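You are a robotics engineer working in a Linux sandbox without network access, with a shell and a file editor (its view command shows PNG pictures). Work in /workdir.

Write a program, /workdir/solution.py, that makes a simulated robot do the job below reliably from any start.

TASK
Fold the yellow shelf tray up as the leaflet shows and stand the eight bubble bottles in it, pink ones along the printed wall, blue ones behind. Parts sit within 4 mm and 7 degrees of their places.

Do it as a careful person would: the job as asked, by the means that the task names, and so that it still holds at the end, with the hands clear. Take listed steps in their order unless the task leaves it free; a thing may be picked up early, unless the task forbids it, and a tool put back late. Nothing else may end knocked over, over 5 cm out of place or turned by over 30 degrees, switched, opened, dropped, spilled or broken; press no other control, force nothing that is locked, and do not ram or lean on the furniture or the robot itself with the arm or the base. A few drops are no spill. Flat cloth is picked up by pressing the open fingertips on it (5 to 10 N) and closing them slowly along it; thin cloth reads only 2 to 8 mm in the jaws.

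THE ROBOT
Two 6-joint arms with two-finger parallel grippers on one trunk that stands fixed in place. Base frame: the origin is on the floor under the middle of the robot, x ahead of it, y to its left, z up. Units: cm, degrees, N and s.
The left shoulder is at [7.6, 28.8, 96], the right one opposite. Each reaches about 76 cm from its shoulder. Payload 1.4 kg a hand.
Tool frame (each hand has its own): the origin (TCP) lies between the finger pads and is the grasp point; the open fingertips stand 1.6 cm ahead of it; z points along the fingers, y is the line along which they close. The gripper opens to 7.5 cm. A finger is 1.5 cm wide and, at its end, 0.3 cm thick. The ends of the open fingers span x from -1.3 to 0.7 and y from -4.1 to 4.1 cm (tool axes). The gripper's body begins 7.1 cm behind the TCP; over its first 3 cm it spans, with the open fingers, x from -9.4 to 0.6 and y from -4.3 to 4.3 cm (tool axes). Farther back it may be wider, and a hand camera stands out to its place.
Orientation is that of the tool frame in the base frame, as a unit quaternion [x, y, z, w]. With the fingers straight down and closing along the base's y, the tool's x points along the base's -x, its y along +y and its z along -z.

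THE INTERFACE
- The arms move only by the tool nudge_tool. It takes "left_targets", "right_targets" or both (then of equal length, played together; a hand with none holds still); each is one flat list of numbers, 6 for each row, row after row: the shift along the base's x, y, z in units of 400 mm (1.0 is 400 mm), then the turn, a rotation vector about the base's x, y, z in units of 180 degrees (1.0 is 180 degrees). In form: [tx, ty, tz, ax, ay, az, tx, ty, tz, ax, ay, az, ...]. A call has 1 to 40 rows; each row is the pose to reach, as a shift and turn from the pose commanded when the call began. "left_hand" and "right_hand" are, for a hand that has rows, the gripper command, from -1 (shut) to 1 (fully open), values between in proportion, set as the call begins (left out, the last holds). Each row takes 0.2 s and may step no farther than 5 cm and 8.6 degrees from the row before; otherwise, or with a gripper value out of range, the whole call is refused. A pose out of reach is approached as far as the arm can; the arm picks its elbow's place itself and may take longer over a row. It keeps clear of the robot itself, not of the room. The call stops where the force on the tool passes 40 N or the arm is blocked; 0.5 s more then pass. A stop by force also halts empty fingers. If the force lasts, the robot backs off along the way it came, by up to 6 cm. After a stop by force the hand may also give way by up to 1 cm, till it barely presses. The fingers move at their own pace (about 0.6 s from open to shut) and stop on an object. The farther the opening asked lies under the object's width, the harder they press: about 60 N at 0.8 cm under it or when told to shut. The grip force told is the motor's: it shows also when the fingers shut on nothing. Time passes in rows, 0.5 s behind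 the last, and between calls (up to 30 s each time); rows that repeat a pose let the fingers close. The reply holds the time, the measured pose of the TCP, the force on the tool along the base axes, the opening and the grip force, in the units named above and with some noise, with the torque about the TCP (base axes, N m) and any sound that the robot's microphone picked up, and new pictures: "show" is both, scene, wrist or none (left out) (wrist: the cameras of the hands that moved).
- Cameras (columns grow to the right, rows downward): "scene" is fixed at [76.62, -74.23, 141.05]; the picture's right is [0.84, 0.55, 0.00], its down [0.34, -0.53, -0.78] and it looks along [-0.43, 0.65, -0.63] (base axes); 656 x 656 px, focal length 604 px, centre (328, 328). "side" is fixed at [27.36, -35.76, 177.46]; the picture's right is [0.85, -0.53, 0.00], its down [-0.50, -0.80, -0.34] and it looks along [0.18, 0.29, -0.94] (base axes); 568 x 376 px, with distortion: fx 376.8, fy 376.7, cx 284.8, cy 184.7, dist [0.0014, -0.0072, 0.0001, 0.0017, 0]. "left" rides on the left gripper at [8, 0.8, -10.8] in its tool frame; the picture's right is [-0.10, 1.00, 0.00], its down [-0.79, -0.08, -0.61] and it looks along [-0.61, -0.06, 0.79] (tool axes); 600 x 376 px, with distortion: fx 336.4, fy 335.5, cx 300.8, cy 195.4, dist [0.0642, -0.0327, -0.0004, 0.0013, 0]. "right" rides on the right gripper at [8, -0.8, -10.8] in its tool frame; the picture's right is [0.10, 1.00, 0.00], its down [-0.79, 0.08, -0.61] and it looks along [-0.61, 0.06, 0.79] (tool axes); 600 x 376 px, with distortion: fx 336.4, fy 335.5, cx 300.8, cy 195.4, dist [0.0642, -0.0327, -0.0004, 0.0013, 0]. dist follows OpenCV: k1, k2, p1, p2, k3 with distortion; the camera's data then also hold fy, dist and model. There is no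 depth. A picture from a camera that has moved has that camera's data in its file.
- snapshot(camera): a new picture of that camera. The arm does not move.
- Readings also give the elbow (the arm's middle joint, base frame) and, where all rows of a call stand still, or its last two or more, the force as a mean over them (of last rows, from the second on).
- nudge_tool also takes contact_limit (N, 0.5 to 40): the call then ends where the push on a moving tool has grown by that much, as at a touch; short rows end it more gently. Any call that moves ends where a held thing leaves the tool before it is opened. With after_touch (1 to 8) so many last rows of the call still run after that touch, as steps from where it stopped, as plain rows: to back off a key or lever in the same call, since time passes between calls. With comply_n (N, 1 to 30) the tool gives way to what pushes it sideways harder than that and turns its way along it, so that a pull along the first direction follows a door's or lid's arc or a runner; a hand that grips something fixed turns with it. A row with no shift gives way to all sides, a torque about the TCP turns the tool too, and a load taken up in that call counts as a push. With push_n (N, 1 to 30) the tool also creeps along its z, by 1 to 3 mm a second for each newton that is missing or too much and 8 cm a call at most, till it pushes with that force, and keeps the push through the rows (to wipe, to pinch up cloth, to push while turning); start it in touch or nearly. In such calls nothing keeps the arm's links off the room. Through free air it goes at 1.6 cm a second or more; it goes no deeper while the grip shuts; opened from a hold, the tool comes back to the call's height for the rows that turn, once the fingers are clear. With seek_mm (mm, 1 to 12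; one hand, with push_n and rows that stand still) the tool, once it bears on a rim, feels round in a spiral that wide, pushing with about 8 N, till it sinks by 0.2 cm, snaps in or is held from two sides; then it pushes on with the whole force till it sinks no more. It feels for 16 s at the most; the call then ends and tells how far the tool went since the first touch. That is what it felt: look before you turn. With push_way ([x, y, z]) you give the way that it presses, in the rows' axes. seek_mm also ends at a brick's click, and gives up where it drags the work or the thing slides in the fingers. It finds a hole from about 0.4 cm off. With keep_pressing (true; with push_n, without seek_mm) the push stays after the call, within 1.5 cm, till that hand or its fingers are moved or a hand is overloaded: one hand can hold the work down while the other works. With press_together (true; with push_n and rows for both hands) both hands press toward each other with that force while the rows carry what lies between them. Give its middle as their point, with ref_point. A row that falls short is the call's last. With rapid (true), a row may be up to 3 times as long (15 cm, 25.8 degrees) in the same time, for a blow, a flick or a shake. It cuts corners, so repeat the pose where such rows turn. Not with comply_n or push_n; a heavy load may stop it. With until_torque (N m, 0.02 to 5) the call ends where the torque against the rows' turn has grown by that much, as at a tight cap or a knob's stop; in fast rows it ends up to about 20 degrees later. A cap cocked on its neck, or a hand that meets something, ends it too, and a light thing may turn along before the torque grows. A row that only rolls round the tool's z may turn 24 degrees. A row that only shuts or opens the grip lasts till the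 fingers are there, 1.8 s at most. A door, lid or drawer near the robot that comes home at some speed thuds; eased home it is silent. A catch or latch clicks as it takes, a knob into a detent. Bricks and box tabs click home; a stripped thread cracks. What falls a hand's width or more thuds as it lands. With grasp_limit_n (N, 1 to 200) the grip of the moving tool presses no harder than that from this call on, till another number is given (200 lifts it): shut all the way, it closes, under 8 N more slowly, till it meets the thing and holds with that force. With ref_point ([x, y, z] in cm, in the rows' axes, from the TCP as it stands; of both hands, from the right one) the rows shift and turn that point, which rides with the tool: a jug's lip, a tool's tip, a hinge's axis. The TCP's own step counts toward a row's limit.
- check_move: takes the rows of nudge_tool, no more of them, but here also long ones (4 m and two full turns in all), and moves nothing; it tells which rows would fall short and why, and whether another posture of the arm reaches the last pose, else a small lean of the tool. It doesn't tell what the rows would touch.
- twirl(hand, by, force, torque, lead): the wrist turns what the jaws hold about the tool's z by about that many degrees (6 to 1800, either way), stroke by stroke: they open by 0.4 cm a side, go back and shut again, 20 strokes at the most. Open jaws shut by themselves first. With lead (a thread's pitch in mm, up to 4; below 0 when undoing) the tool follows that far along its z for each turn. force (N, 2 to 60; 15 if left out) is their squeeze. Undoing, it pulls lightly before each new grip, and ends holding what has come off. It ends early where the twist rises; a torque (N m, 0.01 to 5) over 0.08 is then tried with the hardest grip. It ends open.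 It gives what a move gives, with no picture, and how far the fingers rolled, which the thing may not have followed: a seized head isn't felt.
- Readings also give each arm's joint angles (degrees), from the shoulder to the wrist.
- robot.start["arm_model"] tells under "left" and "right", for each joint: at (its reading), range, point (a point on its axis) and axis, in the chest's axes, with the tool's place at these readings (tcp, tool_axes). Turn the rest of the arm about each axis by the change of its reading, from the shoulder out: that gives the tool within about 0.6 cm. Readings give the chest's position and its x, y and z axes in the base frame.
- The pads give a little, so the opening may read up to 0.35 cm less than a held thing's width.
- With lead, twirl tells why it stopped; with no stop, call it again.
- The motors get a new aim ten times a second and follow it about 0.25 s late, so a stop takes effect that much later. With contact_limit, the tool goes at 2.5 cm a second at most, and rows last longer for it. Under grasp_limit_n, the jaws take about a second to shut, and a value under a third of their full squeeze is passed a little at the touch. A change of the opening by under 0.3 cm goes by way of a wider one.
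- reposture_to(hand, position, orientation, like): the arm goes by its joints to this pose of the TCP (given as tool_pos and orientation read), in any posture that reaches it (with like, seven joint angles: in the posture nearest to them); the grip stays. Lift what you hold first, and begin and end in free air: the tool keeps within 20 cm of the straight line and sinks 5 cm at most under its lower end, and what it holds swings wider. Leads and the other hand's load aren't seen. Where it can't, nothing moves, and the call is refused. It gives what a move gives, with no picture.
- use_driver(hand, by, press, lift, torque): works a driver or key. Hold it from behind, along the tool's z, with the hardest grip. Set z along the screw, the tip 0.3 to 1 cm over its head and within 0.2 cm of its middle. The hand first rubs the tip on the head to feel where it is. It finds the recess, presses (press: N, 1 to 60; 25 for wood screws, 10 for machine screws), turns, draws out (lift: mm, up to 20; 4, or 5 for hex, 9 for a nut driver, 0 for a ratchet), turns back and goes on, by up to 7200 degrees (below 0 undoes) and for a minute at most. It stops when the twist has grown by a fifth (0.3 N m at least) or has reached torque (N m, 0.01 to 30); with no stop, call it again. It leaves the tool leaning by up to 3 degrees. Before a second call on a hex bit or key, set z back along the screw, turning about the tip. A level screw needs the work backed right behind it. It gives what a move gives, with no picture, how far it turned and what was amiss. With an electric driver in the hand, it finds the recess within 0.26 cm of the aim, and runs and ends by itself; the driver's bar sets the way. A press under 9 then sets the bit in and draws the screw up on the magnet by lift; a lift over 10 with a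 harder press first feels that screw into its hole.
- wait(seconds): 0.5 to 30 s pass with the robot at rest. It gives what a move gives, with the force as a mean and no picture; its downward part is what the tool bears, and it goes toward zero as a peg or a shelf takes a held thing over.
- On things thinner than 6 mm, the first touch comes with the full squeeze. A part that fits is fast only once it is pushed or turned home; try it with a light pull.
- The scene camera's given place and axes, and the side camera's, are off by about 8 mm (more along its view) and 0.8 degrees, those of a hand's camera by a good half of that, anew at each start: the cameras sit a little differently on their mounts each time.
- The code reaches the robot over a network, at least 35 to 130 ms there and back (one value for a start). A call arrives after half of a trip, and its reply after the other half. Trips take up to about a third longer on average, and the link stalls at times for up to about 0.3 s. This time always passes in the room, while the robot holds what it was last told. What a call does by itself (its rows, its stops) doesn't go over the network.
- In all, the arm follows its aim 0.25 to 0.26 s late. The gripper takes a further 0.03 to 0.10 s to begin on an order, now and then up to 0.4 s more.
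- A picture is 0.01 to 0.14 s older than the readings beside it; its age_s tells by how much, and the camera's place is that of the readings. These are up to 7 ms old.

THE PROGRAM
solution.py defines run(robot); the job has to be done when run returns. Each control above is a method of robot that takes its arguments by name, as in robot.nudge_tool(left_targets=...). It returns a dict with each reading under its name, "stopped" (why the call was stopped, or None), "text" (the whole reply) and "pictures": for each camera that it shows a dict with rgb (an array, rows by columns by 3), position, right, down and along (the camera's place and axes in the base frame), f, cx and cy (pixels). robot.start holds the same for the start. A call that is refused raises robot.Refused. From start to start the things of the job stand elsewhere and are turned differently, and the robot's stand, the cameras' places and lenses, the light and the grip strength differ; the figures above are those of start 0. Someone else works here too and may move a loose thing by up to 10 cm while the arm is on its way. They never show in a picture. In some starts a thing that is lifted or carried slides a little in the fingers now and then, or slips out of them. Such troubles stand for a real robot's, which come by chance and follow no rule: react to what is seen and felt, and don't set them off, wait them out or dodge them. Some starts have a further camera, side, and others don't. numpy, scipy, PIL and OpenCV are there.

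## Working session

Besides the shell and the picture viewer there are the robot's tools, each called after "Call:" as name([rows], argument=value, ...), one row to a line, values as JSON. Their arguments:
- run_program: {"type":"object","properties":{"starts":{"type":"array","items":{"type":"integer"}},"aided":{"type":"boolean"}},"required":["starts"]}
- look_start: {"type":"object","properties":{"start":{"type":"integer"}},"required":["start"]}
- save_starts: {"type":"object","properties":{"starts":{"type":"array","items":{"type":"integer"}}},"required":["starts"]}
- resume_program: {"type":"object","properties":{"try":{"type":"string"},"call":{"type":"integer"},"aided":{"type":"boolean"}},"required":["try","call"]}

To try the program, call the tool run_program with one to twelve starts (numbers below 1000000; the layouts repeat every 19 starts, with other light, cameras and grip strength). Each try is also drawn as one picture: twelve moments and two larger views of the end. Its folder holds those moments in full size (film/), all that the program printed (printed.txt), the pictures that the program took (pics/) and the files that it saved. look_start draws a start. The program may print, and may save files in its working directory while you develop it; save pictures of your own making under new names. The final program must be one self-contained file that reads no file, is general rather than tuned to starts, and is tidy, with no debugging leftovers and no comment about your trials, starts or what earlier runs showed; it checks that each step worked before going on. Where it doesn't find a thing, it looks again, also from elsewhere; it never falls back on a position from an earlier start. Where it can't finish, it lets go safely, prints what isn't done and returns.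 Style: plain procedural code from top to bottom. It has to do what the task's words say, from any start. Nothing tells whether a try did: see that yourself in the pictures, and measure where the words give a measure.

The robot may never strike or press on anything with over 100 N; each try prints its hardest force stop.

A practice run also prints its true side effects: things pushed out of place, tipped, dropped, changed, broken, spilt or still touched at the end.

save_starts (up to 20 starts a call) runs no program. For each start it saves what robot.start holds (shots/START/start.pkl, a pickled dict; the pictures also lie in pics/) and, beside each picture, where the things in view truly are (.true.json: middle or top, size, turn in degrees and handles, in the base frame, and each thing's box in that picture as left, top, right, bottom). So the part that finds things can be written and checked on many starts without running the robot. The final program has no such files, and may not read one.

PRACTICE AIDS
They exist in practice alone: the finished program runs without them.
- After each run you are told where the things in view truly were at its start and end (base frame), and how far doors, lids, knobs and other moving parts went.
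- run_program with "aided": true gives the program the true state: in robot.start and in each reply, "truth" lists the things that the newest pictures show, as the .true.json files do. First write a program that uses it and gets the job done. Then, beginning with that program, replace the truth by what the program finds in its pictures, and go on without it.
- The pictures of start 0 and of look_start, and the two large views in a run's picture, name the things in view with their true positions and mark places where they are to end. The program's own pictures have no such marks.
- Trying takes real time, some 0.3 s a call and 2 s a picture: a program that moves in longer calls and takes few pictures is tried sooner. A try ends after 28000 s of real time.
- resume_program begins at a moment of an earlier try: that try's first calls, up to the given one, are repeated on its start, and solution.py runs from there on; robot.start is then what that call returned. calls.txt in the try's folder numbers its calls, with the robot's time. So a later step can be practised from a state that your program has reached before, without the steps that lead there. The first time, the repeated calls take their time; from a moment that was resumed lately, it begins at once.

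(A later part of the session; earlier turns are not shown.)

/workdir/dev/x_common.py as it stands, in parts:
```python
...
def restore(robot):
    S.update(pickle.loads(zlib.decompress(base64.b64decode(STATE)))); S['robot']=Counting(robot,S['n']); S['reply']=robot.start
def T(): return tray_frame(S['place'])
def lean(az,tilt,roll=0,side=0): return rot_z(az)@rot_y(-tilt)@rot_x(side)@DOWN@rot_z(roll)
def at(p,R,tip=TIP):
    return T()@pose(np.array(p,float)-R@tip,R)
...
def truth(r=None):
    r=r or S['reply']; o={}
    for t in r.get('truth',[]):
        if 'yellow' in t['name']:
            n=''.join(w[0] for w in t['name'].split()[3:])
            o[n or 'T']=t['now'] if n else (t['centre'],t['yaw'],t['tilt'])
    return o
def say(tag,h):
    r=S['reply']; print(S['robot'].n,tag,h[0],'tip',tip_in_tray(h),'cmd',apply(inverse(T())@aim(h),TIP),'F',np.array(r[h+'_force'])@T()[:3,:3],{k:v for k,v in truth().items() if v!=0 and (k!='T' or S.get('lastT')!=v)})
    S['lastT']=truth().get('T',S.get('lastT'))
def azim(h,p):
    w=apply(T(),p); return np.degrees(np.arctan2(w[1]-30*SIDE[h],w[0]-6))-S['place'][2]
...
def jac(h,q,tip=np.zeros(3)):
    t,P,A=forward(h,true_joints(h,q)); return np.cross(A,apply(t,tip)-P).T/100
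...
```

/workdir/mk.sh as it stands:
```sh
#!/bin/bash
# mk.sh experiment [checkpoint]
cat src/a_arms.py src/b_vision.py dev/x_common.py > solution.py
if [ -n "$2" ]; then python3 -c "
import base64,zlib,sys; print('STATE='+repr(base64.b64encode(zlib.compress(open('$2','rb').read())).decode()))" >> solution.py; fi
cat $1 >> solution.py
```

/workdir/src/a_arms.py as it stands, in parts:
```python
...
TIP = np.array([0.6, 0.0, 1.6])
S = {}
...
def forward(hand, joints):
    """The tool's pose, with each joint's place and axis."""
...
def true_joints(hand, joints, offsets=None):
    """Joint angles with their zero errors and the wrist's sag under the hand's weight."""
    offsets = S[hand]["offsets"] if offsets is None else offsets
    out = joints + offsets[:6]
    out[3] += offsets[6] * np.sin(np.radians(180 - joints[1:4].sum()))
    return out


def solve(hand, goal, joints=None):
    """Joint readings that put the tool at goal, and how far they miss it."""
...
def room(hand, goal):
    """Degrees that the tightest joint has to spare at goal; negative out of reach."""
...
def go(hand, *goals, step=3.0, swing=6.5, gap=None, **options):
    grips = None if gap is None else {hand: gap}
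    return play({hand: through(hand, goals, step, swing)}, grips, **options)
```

```bash
cd /workdir && cat src/b_vision.py && cat dev/x_common.py
```

```text
# ---------------------------------------------------------------- cameras

def camera_pose(picture):
    axes = np.column_stack([picture["right"], picture["down"], picture["along"]])
    return pose(picture["position"], Rotation.from_matrix(axes).as_matrix())


def project(picture, points):
    """Pixels of points given in the camera's frame."""
    depth = np.maximum(points[..., 2], 0.5)
    x, y = np.clip(points[..., 0] / depth, -9, 9), np.clip(points[..., 1] / depth, -9, 9)
    k1, k2, p1, p2, k3 = picture.get("dist", np.zeros(5))
    r = np.minimum(x * x + y * y, 1.4)
    gain = 1 + r * (k1 + r * (k2 + r * k3))
    u = picture["f"] * (x * gain + 2 * p1 * x * y + p2 * (r + 2 * x * x)) + picture["cx"]
    v = picture.get("fy", picture["f"]) * (y * gain + p1 * (r + 2 * y * y) + 2 * p2 * x * y)
    return np.stack([u, v + picture["cy"]], -1)


def sample(image, pixels, outside=np.nan):
    return ndimage.map_coordinates(image, [pixels[..., 1], pixels[..., 0]], order=1, cval=outside)


def make_view(picture):
    rgb = picture["rgb"].astype(np.float32)
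    red, green, blue = rgb[..., 0], rgb[..., 1], rgb[..., 2]
    view = dict(picture, light=rgb.max(2), pose=camera_pose(picture))
    view["yellow"] = 0.8 * np.minimum(red, 1.25 * green) - blue
    view["card"] = (view["yellow"] > 0.27 * view["light"] + 3) & (green > 0.55 * red) & (green < 1.05 * red)
    return view


def hand_view(hand, reply):
    view = make_view(reply["pictures"][hand])
    view.update(hand=hand, read=reading(hand, reply), gap=reply[hand + "_finger_gap"],
                joints=np.array(reply[hand + "_joint angles"])[JOINTS])
    return view


def snap(camera):
    if camera not in HANDS:
        return make_view(S["robot"].snapshot(camera=camera)["pictures"][camera])
    S["reply"] = S["robot"].nudge_tool(**{camera + "_targets": [0.0] * 6}, show="wrist")
    return hand_view(camera, S["reply"])


def hand_camera(view, offsets=None):
    hand = view["hand"]
    return corrected(hand, view["read"], view["joints"], offsets) @ S[hand]["mount"]


def edge_normals(view, points, tangents, outward):
    """Pixels of edge points given in the camera's frame, with the edges' outward normals."""
    pixels = project(view, points)
    along = project(view, points + 0.02 * tangents) - pixels
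    normals = unit(along[:, ::-1] * [1, -1] + 1e-9)
    side = ((project(view, points + 0.02 * outward) - pixels) * normals).sum(1)
    return pixels, normals * np.where(side < 0, -1, 1)[:, None]


def find_steps(image, pixels, normals, reach):
    """The steepest fall of the image along each normal: its offset, and its height."""
    offsets = np.arange(-reach - 2, reach + 2.01, 0.5)
    profile = sample(image, pixels[:, None] + offsets[:, None] * normals[:, None])
    fall = np.nan_to_num(profile[:, :-4] - profile[:, 4:])
    best = np.clip((fall * (1 - 0.3 * np.abs(offsets[2:-2]) / (reach + 1))).argmax(1), 1, fall.shape[1] - 2)
    before, peak, after = (fall[np.arange(len(best)), best + i] for i in (-1, 0, 1))
    fine = np.clip(0.5 * (before - after) / np.minimum(before - 2 * peak + after, -1e-6), -1, 1)
    offset = offsets[best + 2] + 0.5 * fine
    return offset, np.where(np.abs(offset) <= reach, peak, 0)


FINGER_EDGES = (
    ((0.6, 0.33, 1.3), (0.61, 0.76, -1.12), np.linspace(0.1, 0.85, 8), (0, 1, 0)),
    ((0.61, 0.76, -1.12), (0.63, 2.4, -5.11), np.linspace(0.1, 0.7, 6), (0, 1, 0)),
    ((0.6, 0.0, 1.6), (0.6, 0.2, 1.6), np.linspace(0.4, 0.8, 4), (0.6, 0, 0.8)),
    ((-1.01, 0.0, 1.2), (-4.32, 0.18, -2.5), np.linspace(0.1, 0.9, 6), (0, -1, 0)),
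)


def fit_mount(views):
    """The hand camera's pose in the tool's frame, from the outline of the open fingers."""
    nominal = inverse(views[0]["read"]) @ views[0]["pose"]
    points, tangents, outward = [], [], []
    for a, b, shares, normal in FINGER_EDGES:
        a, b = np.array(a), np.array(b)
        for mirror in ([1, 1, 1], [1, -1, 1]):
            points += list((a + shares[:, None] * (b - a) + [0, views[0]["gap"] / 2, 0]) * mirror)
            tangents += [(b - a) * mirror] * len(shares)
            outward += [np.array(normal) * mirror] * len(shares)
    points, tangents, outward = np.array(points), np.array(tangents), np.array(outward)
    dark = -np.minimum(np.max([view["light"] for view in views], 0), 140)

    def mount(x):
        return pose(nominal[:3, 3] + x[:3], from_rotvec(x[3:]) @ nominal[:3, :3])

    x = np.zeros(6)
    for reach in (30, 18, 10, 5, 3):
        to_camera = inverse(mount(x))
        axes = to_camera[:3, :3].T
        pixels, normals = edge_normals(views[0], apply(to_camera, points), tangents @ axes, outward @ axes)
        offset, height = find_steps(dark, pixels, normals, reach)
        found = pixels + offset[:, None] * normals

        def misfit(x):
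            error = ((project(views[0], apply(inverse(mount(x)), points)) - found) * normals).sum(1)
            return np.r_[error[height > 20], x[:3] / 2, x[3:] / (0.002 if reach > 5 else 0.015)]

        x = least_squares(misfit, x, loss="cauchy", f_scale=reach / 4).x
    return mount(x), (np.abs(offset[height > 20]) < 1).sum()


# ---------------------------------------------------------------- the tray's shape

CARD = 0.15
WALL_HINGE, WALL_EDGE = 5.44, 10.35
EAR_HINGE, EAR_EDGE = 10.2, 15.24
END_HINGE, TOP_HINGE, INNER_HINGE, INNER_EDGE = 10.52, 15.43, 16.11, 20.82


def make_panels():
    """Each panel's parent, hinge point, hinge axis and outline on the flat blank."""
    panels = {"floor": (None, None, None, np.array([(1, 1), (-1, 1), (-1, -1), (1, -1)]) * (WALL_HINGE, END_HINGE))}
    for sx in (1, -1):
        outline = [(WALL_HINGE, -10.3), (WALL_EDGE, -10.3), (WALL_EDGE, 10.3), (WALL_HINGE, 10.3)]
        panels["wall", sx] = ("floor", (sx * WALL_HINGE, 0), (0, -sx, 0), np.array(outline) * (sx, 1))
        for sy in (1, -1):
            outline = [(5.65, EAR_HINGE), (10.15, EAR_HINGE), (9.98, 12.73), (8.55, EAR_EDGE), (6.0, EAR_EDGE), (5.65, 14.9)]
            panels["ear", sx, sy] = (("wall", sx), (0, sy * EAR_HINGE), (sy, 0, 0), np.array(outline) * (sx, sy))
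    for sy in (1, -1):
        parent = "floor"
        for name, near, far, near_width, far_width in (
                ("outer", END_HINGE, TOP_HINGE, 5.45, 5.45), ("top", TOP_HINGE, INNER_HINGE, 5.2, 5.2),
                ("inner", INNER_HINGE, INNER_EDGE, 5.18, 4.89)):
            outline = [(-near_width, near), (near_width, near), (far_width, far), (-far_width, far)]
            panels[name, sy] = (parent, (0, sy * near), (sy, 0, 0), np.array(outline) * (1, sy))
            parent = (name, sy)
    return panels


def make_edge_points(panels):
    """Points along all panel edges and slot rims: panel, place, tangent, outward way, is a slot."""
    outlines = [(name, panel[3], False) for name, panel in panels.items()]
    slot = np.array([(1.72, 9.65), (3.99, 9.65), (3.99, 10.1), (1.72, 10.1)])
    outlines += [("floor", slot * (sx, sy), True) for sx in (1, -1) for sy in (1, -1)]
    rows = []
    for name, outline, is_slot in outlines:
        for a, b in zip(outline, np.roll(outline, -1, 0)):
            tangent = unit(b - a)
            normal = np.array([tangent[1], -tangent[0]])
            normal *= np.sign(normal @ (a - outline.mean(0))) * (-1 if is_slot else 1)
            count = int(np.linalg.norm(b - a) / 0.55 + 0.5)
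            for share in (np.arange(count) + 1) / (count + 1):
                point = a + share * (b - a)
                on_tab = name[0] == "inner" and abs(point[1]) > INNER_EDGE - 0.01 and 1.6 < abs(point[0]) < 4.1
                if not on_tab:
                    rows.append([list(panels).index(name), *point, CARD / 2, *tangent, 0, *normal, 0, is_slot])
    rows = np.array(rows)
    return rows[:, 0].astype(int), rows[:, 1:4], rows[:, 4:7], rows[:, 7:10], rows[:, 10] > 0


PANELS = make_panels()
FOLDS = list(PANELS)[1:]
EDGE_PANEL, EDGE_POINT, EDGE_TANGENT, EDGE_OUTWARD, EDGE_IS_SLOT = make_edge_points(PANELS)


def panel_frames(angles):
    """For each panel, the map from the flat blank to the tray folded by these angles."""
    frames = {"floor": np.eye(4)}
    for name in FOLDS:
        parent, point, axis, _ = PANELS[name]
        point, swing = np.array([*point, CARD / 2]), turn(axis, angles[name])
        frames[name] = frames[parent] @ pose(point - swing @ point, swing)
    return frames


def outlines(angles):
    frames = panel_frames(angles)
    return [apply(frames[name], np.c_[panel[3], np.full(len(panel[3]), CARD / 2)]) for name, panel in PANELS.items()]


def edge_points(angles, chosen=slice(None)):
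    frames = np.array(list(panel_frames(angles).values()))[EDGE_PANEL[chosen]]
    points, tangents, outward = (np.einsum("nij,nj->ni", frames[:, :3, :3], v[chosen])
                                 for v in (EDGE_POINT, EDGE_TANGENT, EDGE_OUTWARD))
    return points + frames[:, :3, 3], tangents, outward


def tray_frame(place):
    return pose((place[0], place[1], TABLE_Z), rot_z(place[2]))


def draw_panels(view, to_camera, shapes):
    mask = np.zeros(view["light"].shape, np.uint8)
    shares = np.linspace(0, 1, 6, endpoint=False)[:, None, None]
    for shape in shapes:
        dense = (shape + shares * (np.roll(shape, -1, 0) - shape)).transpose(1, 0, 2).reshape(-1, 3)
        cv2.fillPoly(mask, [np.round(project(view, apply(to_camera, dense)) * 16).astype(np.int32)], 1, shift=4)
    return mask


def match_outline(view, to_camera, angles, reach):
    """Pair the model's outline with the card's: edge indices, found pixels and normals."""
    points, tangents, outward = edge_points(angles)
    points, axes = apply(to_camera, points), to_camera[:3, :3].T
    pixels, normals = edge_normals(view, points, tangents @ axes, outward @ axes)
    shapes = outlines(angles)
    raised = draw_panels(view, to_camera, shapes[1:]).astype(np.float32)
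    whole = np.maximum(raised, draw_panels(view, to_camera, shapes[:1]))
    free = (sample(whole, pixels + 2 * normals) < 0.5) & (sample(whole, pixels + 4 * normals) < 0.5)
    free = np.where(EDGE_IS_SLOT, (sample(raised, pixels) < 0.5) & (reach <= 4), free) & (points[:, 2] > 3)
    offset, height = find_steps(view["yellow"], pixels, normals, reach)
    found = pixels + offset[:, None] * normals
    inside = sample(view["light"], found - 2.5 * normals)
    beyond = sample(view["light"], found + np.where(EDGE_IS_SLOT, 1.5, 3.5)[:, None] * normals)
    on_card = sample(view["card"].astype(np.float32), found - 2.5 * normals) > 0.5
    good = free & on_card & (height > 0.14 * inside) & (beyond > 0.45 * inside)
    return np.flatnonzero(good), found[good], normals[good]


def outline_misfit(view, to_camera, angles, matches):
    chosen, found, normals = matches
    pixels = project(view, apply(to_camera, edge_points(angles, chosen)[0]))
    return ((pixels - found) * normals).sum(1)


def top_view(view, camera, z, xs, ys):
    """The card mask as seen on a level plane: 1 card, -1 something else, 0 unseen or dark."""
    grid = np.stack([*np.meshgrid(xs, ys), np.full((len(ys), len(xs)), z)], -1)
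    points = apply(inverse(camera), grid)
    image = np.where(view["card"], 1.0, np.where(view["light"] > 70, -1.0, 0.0))
    return (sample(image, project(view, points), 0) * (points[..., 2] > 3)).astype(np.float32)


def search_blank(views, cameras):
    """Rough place of the flat blank, and the share of it that the views show."""
    cell, half = 0.5, 48
    xs, ys = np.arange(-10, 100, cell), np.arange(-65, 65, cell)
    votes = np.clip(sum(top_view(v, c, TABLE_Z, xs, ys) for v, c in zip(views, cameras)), -0.5, 1)
    shapes, best = outlines(dict.fromkeys(FOLDS, 0.0)), (-np.inf, None)
    for yaw in np.arange(-90, 90, 1.5):
        stencil = np.zeros((2 * half + 1,) * 2, np.float32)
        for shape in shapes:
            cv2.fillPoly(stencil, [np.round(((shape @ rot_z(yaw).T)[:, :2] / cell + half) * 16).astype(np.int32)], 1, shift=4)
        rim = cv2.dilate(stencil, np.ones((7, 7))) - stencil
        scores = cv2.matchTemplate(votes, stencil - 0.7 * rim, cv2.TM_CCORR) / stencil.sum()
        _, score, _, (column, row) = cv2.minMaxLoc(scores)
        if score > best[0]:
            best = (score, np.array([xs[column + half], ys[row + half], yaw]))
    return best[1], best[0]


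def shifted(camera, x, about):
    """The camera turned by x[3:] about a point and moved by x[:3]."""
    swing = from_rotvec(x[3:6])
    return pose(about - swing @ about + x[:3], swing) @ camera


def fit_camera(view, camera, place, angles, reaches):
    """Correct a camera's pose on the tray as it is believed to lie; also gives the matches."""
    tray, x = tray_frame(place), np.zeros(6)
    for reach in reaches:
        matches = match_outline(view, inverse(shifted(camera, x, tray[:3, 3])) @ tray, angles, reach)

        def misfit(x):
            to_camera = inverse(shifted(camera, x, tray[:3, 3])) @ tray
            return np.r_[outline_misfit(view, to_camera, angles, matches), x[:3] * reach / 8, x[3:] * reach * 4]

        x = least_squares(misfit, x, loss="cauchy", f_scale=reach / 4).x
    return shifted(camera, x, tray[:3, 3]), matches


def calibrate(sightings):
    """Fit both arms' joint errors and the blank's place to views of the flat blank."""
    flat = dict.fromkeys(FOLDS, 0.0)
    spread = np.array([1.0, 2, 2, 2, 2, 2, 0.6])
    usual = np.array([0, 0, 0, 0, 0, 0, 1.0])

    def misfit(x):
        offsets = dict(zip(HANDS, x[3:].reshape(2, 7)))
        out = [(offsets[hand] - usual) / spread for hand in HANDS]
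        for view, in_tray in sightings:
            seen = tray_frame(x) @ in_tray
            model = hand_camera(view, offsets[view["hand"]])
            point = apply(inverse(in_tray), np.zeros(3))
            out += [(apply(model, point) - apply(seen, point)) / 0.12,
                    np.degrees(rotvec(model[:3, :3] @ seen[:3, :3].T)) / 0.3]
        return np.concatenate(out)

    fit = least_squares(misfit, np.r_[S["place"], S["left"]["offsets"], S["right"]["offsets"]], loss="soft_l1", f_scale=2)
    S["place"], S["angles"] = fit.x[:3], flat
    S["left"]["offsets"], S["right"]["offsets"] = fit.x[3:].reshape(2, 7)
    return np.sqrt(np.mean(fit.fun[14:] ** 2))


import pickle, base64, zlib
np.set_printoptions(suppress=True,precision=2,linewidth=200)
class Counting:
    def __init__(s,r,n=0): s.r=r; s.n=n; s.start=r.start; s.Refused=r.Refused
    def __getattr__(s,k):
        f=getattr(s.r,k)
        def g(*a,**kw):
            s.n+=1; out=f(*a,**kw)
            if out.get('stopped'): print('  STOP call',s.n,out['stopped'])
            if 'out of reach' in out['text']: print('  SHORT call',s.n,[l for l in out['text'].split('\n') if 'out of reach' in l])
            if 'sound' in out['text'] or 'heard' in out['text']: print('  SOUND call',s.n,[l for l in out['text'].split('\n') if 'sound' in l or 'heard' in l])
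            return out
        return g
def checkpoint(name):
    d={k:v for k,v in S.items() if k not in('robot','reply')}; d['n']=S['robot'].n
    pickle.dump(d,open(f'ck_{name}.pkl','wb')); print('checkpoint',name,'call',d['n'])
def restore(robot):
    S.update(pickle.loads(zlib.decompress(base64.b64decode(STATE)))); S['robot']=Counting(robot,S['n']); S['reply']=robot.start
def T(): return tray_frame(S['place'])
def lean(az,tilt,roll=0,side=0): return rot_z(az)@rot_y(-tilt)@rot_x(side)@DOWN@rot_z(roll)
def at(p,R,tip=TIP):
    return T()@pose(np.array(p,float)-R@tip,R)
def tip_in_tray(h,tip=TIP): return apply(inverse(T())@tool(h),tip)
def truth(r=None):
    r=r or S['reply']; o={}
    for t in r.get('truth',[]):
        if 'yellow' in t['name']:
            n=''.join(w[0] for w in t['name'].split()[3:])
            o[n or 'T']=t['now'] if n else (t['centre'],t['yaw'],t['tilt'])
    return o
def say(tag,h):
    r=S['reply']; print(S['robot'].n,tag,h[0],'tip',tip_in_tray(h),'cmd',apply(inverse(T())@aim(h),TIP),'F',np.array(r[h+'_force'])@T()[:3,:3],{k:v for k,v in truth().items() if v!=0 and (k!='T' or S.get('lastT')!=v)})
    S['lastT']=truth().get('T',S.get('lastT'))
def azim(h,p):
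    w=apply(T(),p); return np.degrees(np.arctan2(w[1]-30*SIDE[h],w[0]-6))-S['place'][2]
def park(h): return pose((27,36*SIDE[h],97),rot_y(-15)@DOWN)
def survey(robot):
    S['robot']=Counting(robot); S['reply']=robot.start; load_arms(robot.start)
    V=[make_view(p) for p in robot.start['pictures'].values()]
    S['place'],sc=search_blank(V,[v['pose'] for v in V])
    play({h:through(h,[park(h)],4.5,8) for h in HANDS},{h:7.5 for h in HANDS})
    sight=[]; flat=dict.fromkeys(FOLDS,0.)
    for h in HANDS:
        s=SIDE[h]; views=[]
        for p,da,tilt,roll in [((3,0,17),0,12,0),((2,2*s,9),0,15,-45*s),((0,0,8),0,25,30*s),((0,2*s,16),0,15,0)]:
            az=azim(h,p)
            while room(h,at(p,lean(az,tilt,roll)))<4: tilt+=3
            go(h,at(p,lean(az,tilt,roll)),step=4.5,swing=8,hold=1); views.append(snap(h))
        go(h,park(h),step=4.5,swing=8)
        S[h]['mount'],n=fit_mount(views); print(h,'mount',S[h]['mount'][:3,3],n)
        for v in views:
            cam=hand_camera(v)
            if v is views[0]: pl,_=search_blank([v],[cam]); cam=T()@inverse(tray_frame(pl))@cam; c0=cam@inverse(hand_camera(v))
            cam,m=fit_camera(v,c0@hand_camera(v),S['place'],flat,(25,15,8,4,3))
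            e=outline_misfit(v,inverse(cam)@T(),flat,m); print(len(e),np.median(np.abs(e)).round(2),end='; ')
            sight.append((v,inverse(T())@cam))
    print('rms',calibrate(sight),S['place'],S['left']['offsets'],S['right']['offsets'])
def camtip(h,angles=None):
    v=snap(h); cam,m=fit_camera(v,S[h]['trim']@hand_camera(v),S['place'],angles or S['angles'],(8,4,3))
    t=apply(inverse(T())@cam@inverse(S[h]['mount']),TIP); print('  camtip',h[0],t,'model',tip_in_tray(h),len(m[0])); return t
def check(h,*goals):
    base=S[h]['command']; rows=[]; j=S[h]['joints']
    for g in goals:
        j,miss=solve(h,g,j); row=forward(h,j)[0]
        rows+=[float(v) for v in np.r_[(row[:3,3]-base[:3,3])/40,rotvec(row[:3,:3]@base[:3,:3].T)/np.pi]]
    return S['robot'].check_move(**{h+'_targets':rows})
def jac(h,q,tip=np.zeros(3)):
    t,P,A=forward(h,true_joints(h,q)); return np.cross(A,apply(t,tip)-P).T/100
def qnow(h):
    q=np.array(S['reply'][h+'_joint angles'])[JOINTS]; return q
```

```bash
cd /workdir && ls dev runs runs/010_start12 runs/002_start0/pics && cat dev/e8.py 2>/dev/null | head -60
```

```text
dev:
base.py
cal.py
cal2.py
e1.py
e2.py
e3.py
fing.py
geo.py
kin.py
mont.py
r1.py
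rect.py
t.py
t_search.py
views.pkl
x_common.py

runs:
002_start0
003_start0
003_start10
003_start12
004_start12
005_start12
006_start12
007_start12
008_start12
009_start12
010_start12

runs/002_start0/pics:
000_left.json
000_left.png
000_right.json
000_right.png
000_scene.json
000_scene.png
000_side.json
000_side.png
002_right.json
002_right.png
002_scene.json
002_scene.png
003_right.json
003_right.png
004_right.json
004_right.png
005_right.json
005_right.png
006_right.json
006_right.png
008_right.json
008_right.png
008_scene.json
008_scene.png
009_right.json
009_right.png
009_scene.json
009_scene.png

runs/010_start12:
calls.txt
film
film.png
printed.txt
solution.py
```

View /workdir/start0/pics/000_scene.png

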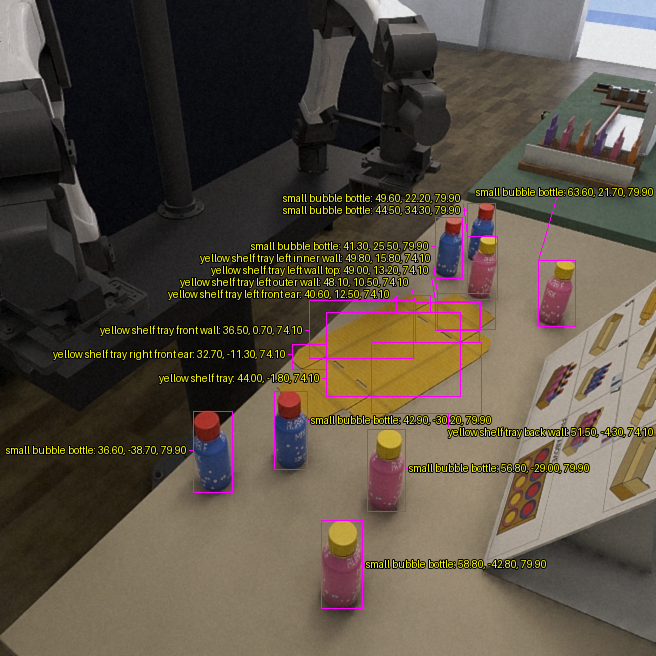

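View /workdir/runs/002_start0/pics/004_right.png

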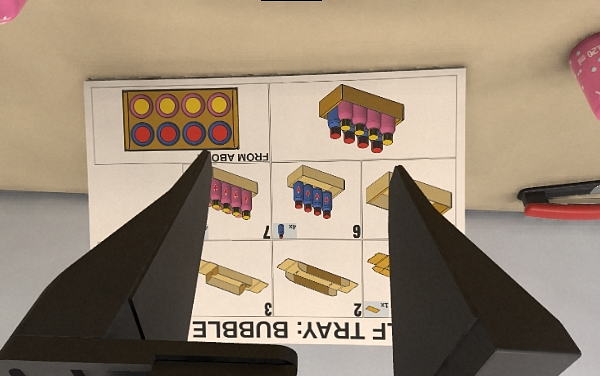

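```bash
cd /workdir && cat dev/e1.py dev/e2.py dev/e3.py; cat runs/010_start12/printed.txt | tail -60; cat runs/010_start12/calls.txt | tail -40
```

```text
def tray_truth(r):
    T={t['name'].replace('yellow shelf tray','').strip():t for t in r['truth'] if 'yellow' in t['name']}
    return T
def run(robot):
    init(robot); load_arms(robot.start)
    T=tray_truth(robot.start)['']; c=np.array(T['centre']); c[2]=74
    log=[]
    park={'left':([28,36,100],DOWN),'right':([28,-36,100],DOWN)}
    go(**park,left_hand=1,right_hand=1)
    rng=np.random.default_rng(0)
    for h,sg in (('left',1),('right',-1)):
        for k in range(9):
            while True:
                p=c+[rng.uniform(-8,8),sg*rng.uniform(-3,12),rng.uniform(14,20) if k<3 else rng.uniform(5,12)]
                az=np.degrees(np.arctan2(p[1]-30*sg,p[0]-6))
                R=Rz(az)*Ry(-rng.uniform(-10,30))*Rx(rng.uniform(-20,20))*Rz(rng.uniform(-60,60))*DOWN
                cam=p+R.apply([8,0,-10.8]); d=R.apply([-.61,0,.79]); hit=cam+d*(74-cam[2])/d[2]
                if margin(h,p,R)[0]>5 and np.linalg.norm(hit-c)<(16 if k<3 else 12) and d[2]<-.5: break
            if k==0: go(**{h:([p[0]-4,p[1],96],Ry(-15)*DOWN)})
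            r=go(**{h:(p,R),h+'_hand':[1,-1,0][k%3]},hold=2,show='wrist')
            log.append((h,S.cmd[h],{a:b for a,b in r.items()}))
            print(h,np.round(pose(h)[0]-p,2),np.round(np.degrees((pose(h)[1]*R.inv()).as_rotvec()),1),r[h+'_force'])
        go(**{h:([p[0]-4,p[1],96],Ry(-15)*DOWN)}); go(**{h:park[h]})
    pickle.dump((robot.start,log),open('log.pkl','wb'))
def run(robot):
    survey(robot); checkpoint('survey')
    h='left'; R=lean(azim(h,(0,3,0)),25)
    go(h,at((0,3,14),R),at((0,3,1.5),R),gap=0,hold=1); say('above',h); camtip(h)
    for z in (.8,.4,0,-.4,-.8,-1.2):
        go(h,at((0,3,z),R),step=.4,hold=1); say('press',h)
    camtip(h); checkpoint('held')
    h='right'; R=lean(0,35)
    go(h,at((-11.5,-5,14),R),at((-11.5,-5,1.5),R),gap=0,hold=1); say('above',h); camtip(h)
    for z in (.8,.4,0,-.4):
        go(h,at((-11.5,-5,z),R),step=.4,hold=1); say('press',h)
    camtip(h); checkpoint('front')
def run(robot):
    restore(robot)
    h='right'; p=(3,-25+2.5,0); R=lean(azim(h,p),20); p=(12,-12,0)
    go(h,at((12,-12,14),R),at((12,-12,1.),R),gap=0,hold=1)
    go(h,at((12,-12,-.7),R),step=.4,hold=1)
    q0=S[h]['joints'].copy(); log=[]
    for j,d in ((0,0),(3,3),(3,6),(3,0),(3,-3),(3,-6),(3,0),(4,3),(4,6),(4,0),(4,-3),(4,-6),(4,0),(1,.4),(1,-.4),(2,.8),(2,-.8),(0,0)):
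        q=q0.copy(); q[j]+=d
        go(h,forward(h,true_joints(h,q))[0],step=1,hold=3)
        qq=qnow(h); F=np.array(S['reply'][h+'_force'])
        print(j,d,'dq',S[h]['joints']-qq,'tau',-jac(h,qq,TIP).T@F,'F',F,tip_in_tray(h))
    S['reply']=S['robot'].wait(seconds=10); qq=qnow(h); F=np.array(S['reply'][h+'_force']); print('dq',S[h]['joints']-qq,F)
0 0 dq [-0.02  0.52 -0.03 -0.78  0.37  0.24] tau [-0.15  2.43  0.93 -0.21  0.05 -0.01] F [-1.6 -0.5  5.6] [ 11.81 -12.05  -0.33]
3 3 dq [-0.02  0.42  0.07  1.92  0.37  0.24] tau [ 0.49  1.31  0.89  0.28 -0.17  0.04] F [ 1.1 -0.5  2.3] [ 11.75 -12.07  -0.31]
3 6 dq [-0.02  0.32  0.47  3.12  0.27  0.24] tau [ 0.25  1.59  0.77  0.01 -0.09  0.03] F [-0.1 -0.6  3.4] [ 11.28 -12.44  -0.37]
3 0 dq [ 0.08  0.62 -0.23 -1.68  0.27  0.24] tau [ 0.09  4.29  2.24  0.22 -0.04  0.01] F [-0.2 -0.3  8.8] [ 11.48 -12.34  -0.34]
3 -3 dq [ 0.18  0.62 -0.23 -4.48  0.37  0.24] tau [-0.4   3.09  0.18 -1.32  0.14 -0.01] F [-6.  -2.2  9.1] [ 11.56 -12.35  -0.37]
3 -6 dq [-0.02  0.32  0.07 -5.68  0.27  0.14] tau [-0.07 -0.71 -1.98 -1.68  0.02  0.03] F [-6.1 -3.   1.6] [ 12.29 -11.79  -0.31]
3 0 dq [-0.02  0.22 -0.03  2.42  0.17  0.24] tau [-0.    1.08  0.55  0.06 -0.    0.  ] F [-0.2 -0.1  2.2] [ 12.94 -11.34  -0.32]
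4 3 dq [-0.02  0.42 -0.43  2.72  2.17  0.14] tau [-0.92  1.86  1.32  0.48  0.3  -0.09] F [0.3 2.1 3.1] [ 13.07 -11.66  -0.31]
4 6 dq [-0.12  0.42 -0.33  1.42  1.17 -0.46] tau [ 0.09  0.32 -0.44 -0.59 -0.06  0.03] F [-2.3 -1.3  1.8] [ 13.28 -12.9   -0.29]
4 0 dq [ 0.08  0.42 -0.33  1.22 -2.33  0.34] tau [ 0.83  2.02  1.    0.07 -0.32  0.09] F [ 0.3 -1.6  4.2] [ 12.92 -12.46  -0.31]
4 -3 dq [ 0.38  0.62 -0.53  1.42 -4.13  0.74] tau [ 1.55  3.15  2.27  0.84 -0.56  0.14] F [ 3.4 -1.6  5.2] [ 12.85 -12.4   -0.33]
4 -6 dq [ 0.38  0.72 -0.83  1.62 -4.93  1.24] tau [ 2.57  3.46  2.24  0.66 -0.89  0.23] F [ 3.5 -3.7  6.2] [ 12.52 -11.87  -0.3 ]
4 0 dq [ 0.08  0.62 -0.63  1.22  0.77  0.54] tau [-0.35  1.42  0.94  0.29  0.12 -0.04] F [0.3 0.9 2.5] [ 12.32 -11.68  -0.3 ]
1 0.4 dq [ 0.08  1.11 -0.72  1.41  0.77  0.54] tau [ 0.01  3.79  2.4   0.67 -0.   -0.01] F [1.2 0.6 6.9] [ 12.3  -11.71  -0.39]
1 -0.4 dq [-0.02  0.42 -0.73  1.42  0.47  0.44] tau [ 0.12  0.6   0.49  0.21 -0.04  0.01] F [0.7 0.1 0.9] [ 12.35 -11.65  -0.25]
2 0.8 dq [-0.12  0.92 -0.43  1.82  0.27  0.44] tau [ 0.34  5.03  3.11  0.81 -0.13  0.02] F [1.6 0.1 9.3] [ 12.24 -11.71  -0.38]
2 -0.8 dq [-0.02  0.52 -0.73  0.92  0.27  0.44] tau [ 0.3  -0.76 -1.33 -0.99 -0.11  0.05] F [-3.2 -2.3  0.2] [ 12.5  -11.6   -0.15]
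0 0 dq [-0.12  0.51 -0.33  0.92  0.17  0.44] tau [ 0.19  1.5   0.12 -0.58 -0.07  0.03] F [-2.5 -1.7  4.3] [ 12.29 -11.73  -0.33]
dq [-0.12  0.41 -0.23  0.72  0.07  0.44] [-2.4 -0.4  5.7]
1 1.9 s nudge_tool
2 4.3 s nudge_tool
3 5.0 s nudge_tool
4 7.0 s nudge_tool
5 7.8 s nudge_tool
6 10.6 s nudge_tool
7 11.3 s nudge_tool
8 13.1 s nudge_tool
9 13.9 s nudge_tool
10 16.0 s nudge_tool
11 19.4 s nudge_tool
12 20.1 s nudge_tool
13 22.1 s nudge_tool
14 22.9 s nudge_tool
15 25.8 s nudge_tool
16 26.5 s nudge_tool
17 28.3 s nudge_tool
18 29.1 s nudge_tool
19 31.6 s nudge_tool
20 36.0 s nudge_tool
21 37.8 s nudge_tool
22 39.1 s nudge_tool
23 40.7 s nudge_tool
24 42.2 s nudge_tool
25 44.0 s nudge_tool
26 45.6 s nudge_tool
27 47.1 s nudge_tool
28 48.9 s nudge_tool
29 50.3 s nudge_tool
30 51.6 s nudge_tool
31 53.2 s nudge_tool
32 54.6 s nudge_tool
33 55.9 s nudge_tool
34 57.5 s nudge_tool
35 58.9 s nudge_tool
36 60.2 s nudge_tool
37 61.6 s nudge_tool
38 63.1 s nudge_tool
39 64.5 s nudge_tool
40 75.1 s wait
```

View /workdir/runs/010_start12/film.png

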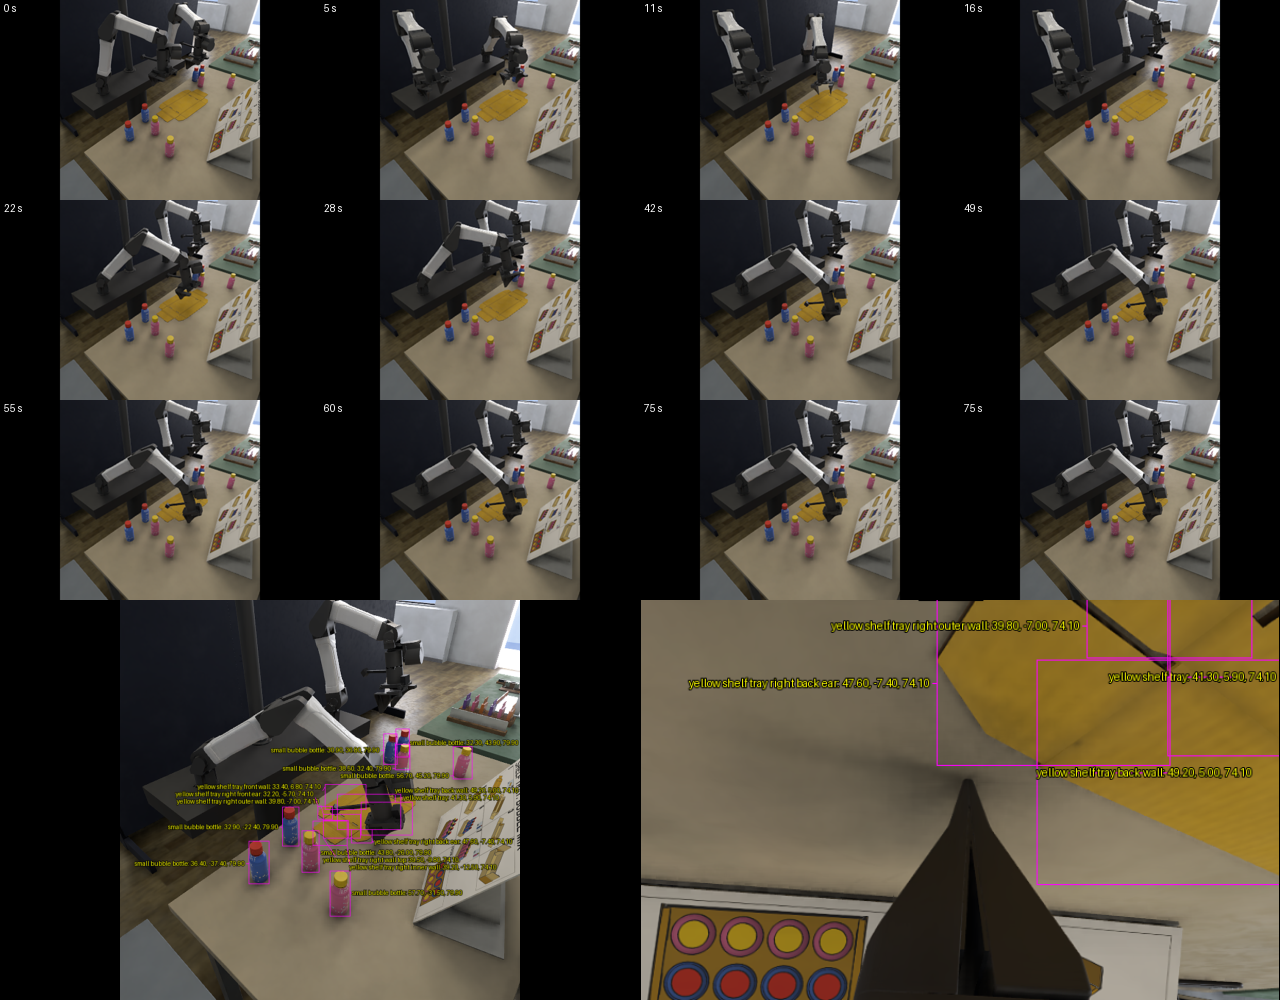

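```bash
cd /workdir && cat >> dev/x_common.py <<'EOF'
KP=np.array([300,300,300,18,10,10.])
def loaded(h,goal,F,tip=TIP):
    q,_=solve(h,goal,S[h]['joints']); dq=np.degrees(jac(h,q,tip).T@(T()[:3,:3]@np.array(F,float))/KP)
    return forward(h,true_joints(h,q+dq))[0]
def lowest(R,gap=0,which=0):
    """lowest corner of the finger ends (tool coords); which=+-1 picks one finger"""
    c=np.array([(x,s*(gap/2+y),1.6) for x in (-.5,.6) for s in ((which,) if which else (1,-1)) for y in (0,.2)])
    return c[np.argmin(c@R[2])]
EOF
cat > dev/e4.py <<'EOF'
def run(robot):
    restore(robot)
    h='left'; RH=lean(azim(h,(0,6,0)),20); H=at((0,6,0),RH)
    go(h,at((0,6,14),RH),at((0,6,1.),RH),gap=0,hold=1)
    S['reply']=S['robot'].nudge_tool(left_targets=[0.]*6,show='scene')
    for sx,R,name in ((-1,lean(90,30),'taper'),(1,lean(90,38),'taper')):
        go('left',loaded('left',H,(sx*3,0,-25)),step=.5,hold=1); say('hold','left')
        h='right'; y=-8
        go(h,at((sx*11.3,y,8),R),gap=0)
        for N in (3,6,9):
            print('---',sx,name,N,room(h,at((sx*11.3,y,0),R)))
            go(h,at((sx*11.3,y,2),R),at((sx*11.3,y,.5),R),hold=1)
            go(h,loaded(h,at((sx*11.3,y,-.2),R),(0,0,-2)),step=.3,hold=1); say('land',h)
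            go(h,loaded(h,at((sx*10.55,y,-.2),R),(-sx*N,0,-2)),step=.3,hold=1); say('push',h)
            for th in (4,8,16):
                p=(sx*(5.64+4.91*np.cos(np.radians(th))),y,-.2+4.91*np.sin(np.radians(th)))
                go(h,loaded(h,at(p,R),(-sx*N,0,0)),step=.3); say('lift',h)
            a=truth().get('fw' if sx<0 else 'bw',0)
            if abs(a)>8: break
        go(h,at((sx*12,y,1.),R),at((sx*12,y,8),R)); say('off',h)
        S['reply']=S['robot'].nudge_tool(left_targets=[0.]*6,show='scene'); print(truth())
EOF
./mk.sh dev/e4.py runs/005_start12/ck_survey.pkl
```

```text
(no output)
```

Call:
resume_program(try="005_start12", call=19, aided=true)

```text
start 12: the program ran to its end; ended at 107 s after 46 calls; force stops 0; side effects: shelf tray is still touched; picture: runs/011_start12/film.png
truly, at the start (base frame, cm): yellow shelf tray middle [41.3, 5.9, 74.1], turned -96.0 degrees; small bubble bottle middle [30.9, 36.8, 79.9], turned -14.0 degrees; small bubble bottle middle [32.9, -22.4, 79.9], turned -9.0 degrees; small bubble bottle middle [32.3, 43.9, 79.9], turned 5.0 degrees; small bubble bottle middle [36.4, -37.4, 79.9], turned 78.0 degrees; small bubble bottle middle [43.8, -26.0, 79.9], turned 88.0 degrees; small bubble bottle middle [38.5, 32.4, 79.9], turned 24.0 degrees; small bubble bottle middle [57.7, -31.5, 79.9], turned -5.0 degrees; small bubble bottle middle [56.7, 45.2, 79.9], turned 160.0 degrees; yellow shelf tray left front ear middle [35.0, 19.3, 74.1], turned to -0.0 degrees (shut 90.0, open 0.0); yellow shelf tray right front ear middle [32.2, -5.7, 74.1], turned to 0.0 degrees (shut 90.0, open 0.0); yellow shelf tray right inner wall middle [39.2, -12.5, 74.1], turned to -0.0 degrees (shut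 90.0, open 0.0); yellow shelf tray right wall top middle [39.5, -9.8, 74.1], turned to -0.0 degrees (shut 90.0, open 0.0); yellow shelf tray left outer wall middle [42.8, 18.9, 74.1], turned to 0.0 degrees (shut 90.0, open 0.0); yellow shelf tray left wall top middle [43.1, 21.6, 74.1], turned to -0.0 degrees (shut 90.0, open 0.0); yellow shelf tray right outer wall middle [39.8, -7.0, 74.1], turned to 0.0 degrees (shut 90.0, open 0.0)
truly, at the end (base frame, cm): yellow shelf tray middle [42.2, 5.9, 74.1], turned -92.0 degrees; small bubble bottle middle [30.9, 36.8, 79.9], turned -14.0 degrees; small bubble bottle middle [32.9, -22.4, 79.9], turned -9.0 degrees; small bubble bottle middle [32.3, 43.9, 79.9], turned 5.0 degrees; small bubble bottle middle [36.4, -37.4, 79.9], turned 78.0 degrees; small bubble bottle middle [43.8, -26.0, 79.9], turned 88.0 degrees; small bubble bottle middle [38.5, 32.4, 79.9], turned 24.0 degrees; small bubble bottle middle [57.7, -31.5, 79.9], turned -5.0 degrees; small bubble bottle middle [56.7, 45.2, 79.9], turned 160.0 degrees; yellow shelf tray left outer wall middle [42.7, 18.9, 74.2], turned to 0.1 degrees (shut 90.0, open 0.0); yellow shelf tray left front ear middle [34.9, 18.8, 74.2], turned to 0.1 degrees (shut 90.0, open 0.0); yellow shelf tray front wall middle [34.3, 6.2, 74.2], turned to 1.0 degrees (shut 90.0, open 0.0); yellow shelf tray left wall top middle [42.8, 21.7, 74.2], turned to -0.0 degrees (shut 90.0, open 0.0); yellow shelf tray right back ear middle [49.4, -6.9, 74.2], turned to 0.1 degrees (shut 90.0, open 0.0); yellow shelf tray left back ear middle [50.4, 18.2, 74.2], turned to 0.1 degrees (shut 90.0, open 0.0); yellow shelf tray back wall middle [50.1, 5.6, 74.1], turned to 0.0 degrees (shut 90.0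, open 0.0)
truly, parts that move: yellow shelf tray left front ear turns from 90 (shut) to 0 (open) degrees: -0 at the start, -0 to 0.1 on the way, 0.1 at the end; yellow shelf tray right front ear turns from 90 (shut) to 0 (open) degrees: 0 at the start, 0 to 0 on the way, 0 at the end; yellow shelf tray right inner wall turns from 90 (shut) to 0 (open) degrees: -0 at the start, -0 to -0 on the way, -0 at the end; yellow shelf tray right wall top turns from 90 (shut) to 0 (open) degrees: -0 at the start, -0 to -0 on the way, -0 at the end; yellow shelf tray left outer wall turns from 90 (shut) to 0 (open) degrees: 0 at the start, 0 to 0.1 on the way, 0.1 at the end; yellow shelf tray left wall top turns from 90 (shut) to 0 (open) degrees: -0 at the start, -0 to -0 on the way, -0 at the end; yellow shelf tray right outer wall turns from 90 (shut) to 0 (open) degrees: 0 at the start, 0 to 0.3 on the way, 0.2 at the end; yellow shelf tray left inner wall turns from 90 (shut) to 0 (open) degrees: -0 at the start, -0 to -0 on the way, -0 at the end
fe': 0.1, 'fw': 1.0}
--- 1 taper 3 54.50466935318828
47 land r tip [10.99 -8.23 -0.11] cmd [11.15 -8.32 -0.54] F [-1.87 -1.66  4.3 ] {'low': 0.1, 'lfe': 0.1, 'fw': 1.0, 'row': 0.3}
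48 push r tip [10.72 -8.08 -0.09] cmd [ 9.02 -8.23 -0.71] F [ 6.07 -1.69  6.3 ] {'rbe': 0.1, 'low': 0.1, 'lfe': 0.1, 'fw': 1.0, 'bw': -0.1, 'row': 0.3}
49 lift r tip [10.22 -7.91  0.02] cmd [ 9.15 -7.91 -0.04] F [0.48 0.24 0.2 ] {'rbe': 0.1, 'low': 0.1, 'lfe': 0.1, 'fw': 1.0, 'row': 0.3}
50 lift r tip [ 9.63 -7.94  0.12] cmd [ 9.12 -7.91  0.31] F [ 0.15  0.61 -0.2 ] {'rbe': 0.1, 'low': 0.1, 'row': 0.3, 'lfe': 0.1, 'fw': 1.0}
51 lift r tip [ 9.19 -7.96  0.66] cmd [ 8.98 -7.91  0.98] F [ 1.98  1.47 -1.  ] {'rbe': 0.1, 'low': 0.1, 'row': 0.3, 'lfe': 0.1, 'fw': 1.0}
--- 1 taper 6 54.50466935318828
53 land r tip [10.89 -8.16 -0.11] cmd [11.15 -8.32 -0.54] F [ 0.52 -0.16  6.7 ] {'T': ([42.2, 5.9, 74.1], -92.0, 0), 'rbe': 0.1, 'low': 0.1, 'lfe': 0.1, 'fw': 1.0, 'row': 0.3}
54 push r tip [ 9.78 -7.74 -0.12] cmd [ 7.64 -8.16 -0.82] F [ 2.36 -1.81  5.3 ] {'rbe': 0.1, 'low': 0.1, 'lfe': 0.1, 'fw': 1.0, 'row': 0.3}
55 lift r tip [ 8.82 -7.62  0.02] cmd [ 7.78 -7.84 -0.15] F [-0.34 -0.73  0.6 ] {'rbe': 0.1, 'low': 0.1, 'row': 0.3, 'lfe': 0.1, 'fw': 1.0}
56 lift r tip [ 8.38 -7.73  0.09] cmd [ 7.75 -7.84  0.2 ] F [3.05 0.66 0.7 ] {'rbe': 0.1, 'low': 0.1, 'row': 0.3, 'lfe': 0.1, 'fw': 1.0}
57 lift r tip [ 7.81 -7.93  0.61] cmd [ 7.61 -7.84  0.87] F [ 1.85  0.66 -0.7 ] {'rbe': 0.1, 'low': 0.1, 'row': 0.3, 'lfe': 0.1, 'fw': 1.0}
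--- 1 taper 9 54.50466935318828
59 land r tip [10.91 -8.17 -0.11] cmd [11.15 -8.32 -0.54] F [-0.61 -1.06  5.3 ] {'rbe': 0.1, 'low': 0.1, 'lfe': 0.1, 'fw': 1.0, 'row': 0.3}
60 push r tip [ 8.95 -7.43 -0.14] cmd [ 6.27 -8.1  -0.85] F [ 6.39 -0.76  6.8 ] {'rbe': 0.1, 'low': 0.1, 'row': 0.2, 'lfe': 0.1, 'fw': 1.0}
61 lift r tip [ 8.03 -7.28  0.  ] cmd [ 6.41 -7.78 -0.19] F [ 4.03 -0.16  3.5 ] {'rbe': 0.1, 'low': 0.1, 'row': 0.2, 'lfe': 0.1, 'fw': 1.0}
62 lift r tip [ 7.26 -7.47  0.12] cmd [ 6.38 -7.78  0.16] F [ 3.31  1.19 -1.1 ] {'rbe': 0.1, 'low': 0.1, 'row': 0.2, 'lfe': 0.1, 'fw': 1.0}
63 lift r tip [ 6.44 -7.76  0.55] cmd [ 6.25 -7.77  0.84] F [ 1.71  1.15 -1.3 ] {'rbe': 0.1, 'row': 0.2, 'low': 0.1, 'lfe': 0.1, 'fw': 1.0}
64 off r tip [12.03 -7.67  7.76] cmd [12. -8.  8.] F [ 0.7   0.06 -0.8 ] {'low': 0.1, 'lfe': 0.1, 'fw': 1.0, 'rbe': 0.1, 'lbe': 0.1}
{'T': ([42.2, 5.9, 74.1], -92.0, 0), 'low': 0.1, 'lfe': 0.1, 'fw': 1.0, 'lwt': -0.0, 'rbe': 0.1, 'lbe': 0.1, 'bw': 0.0}
```

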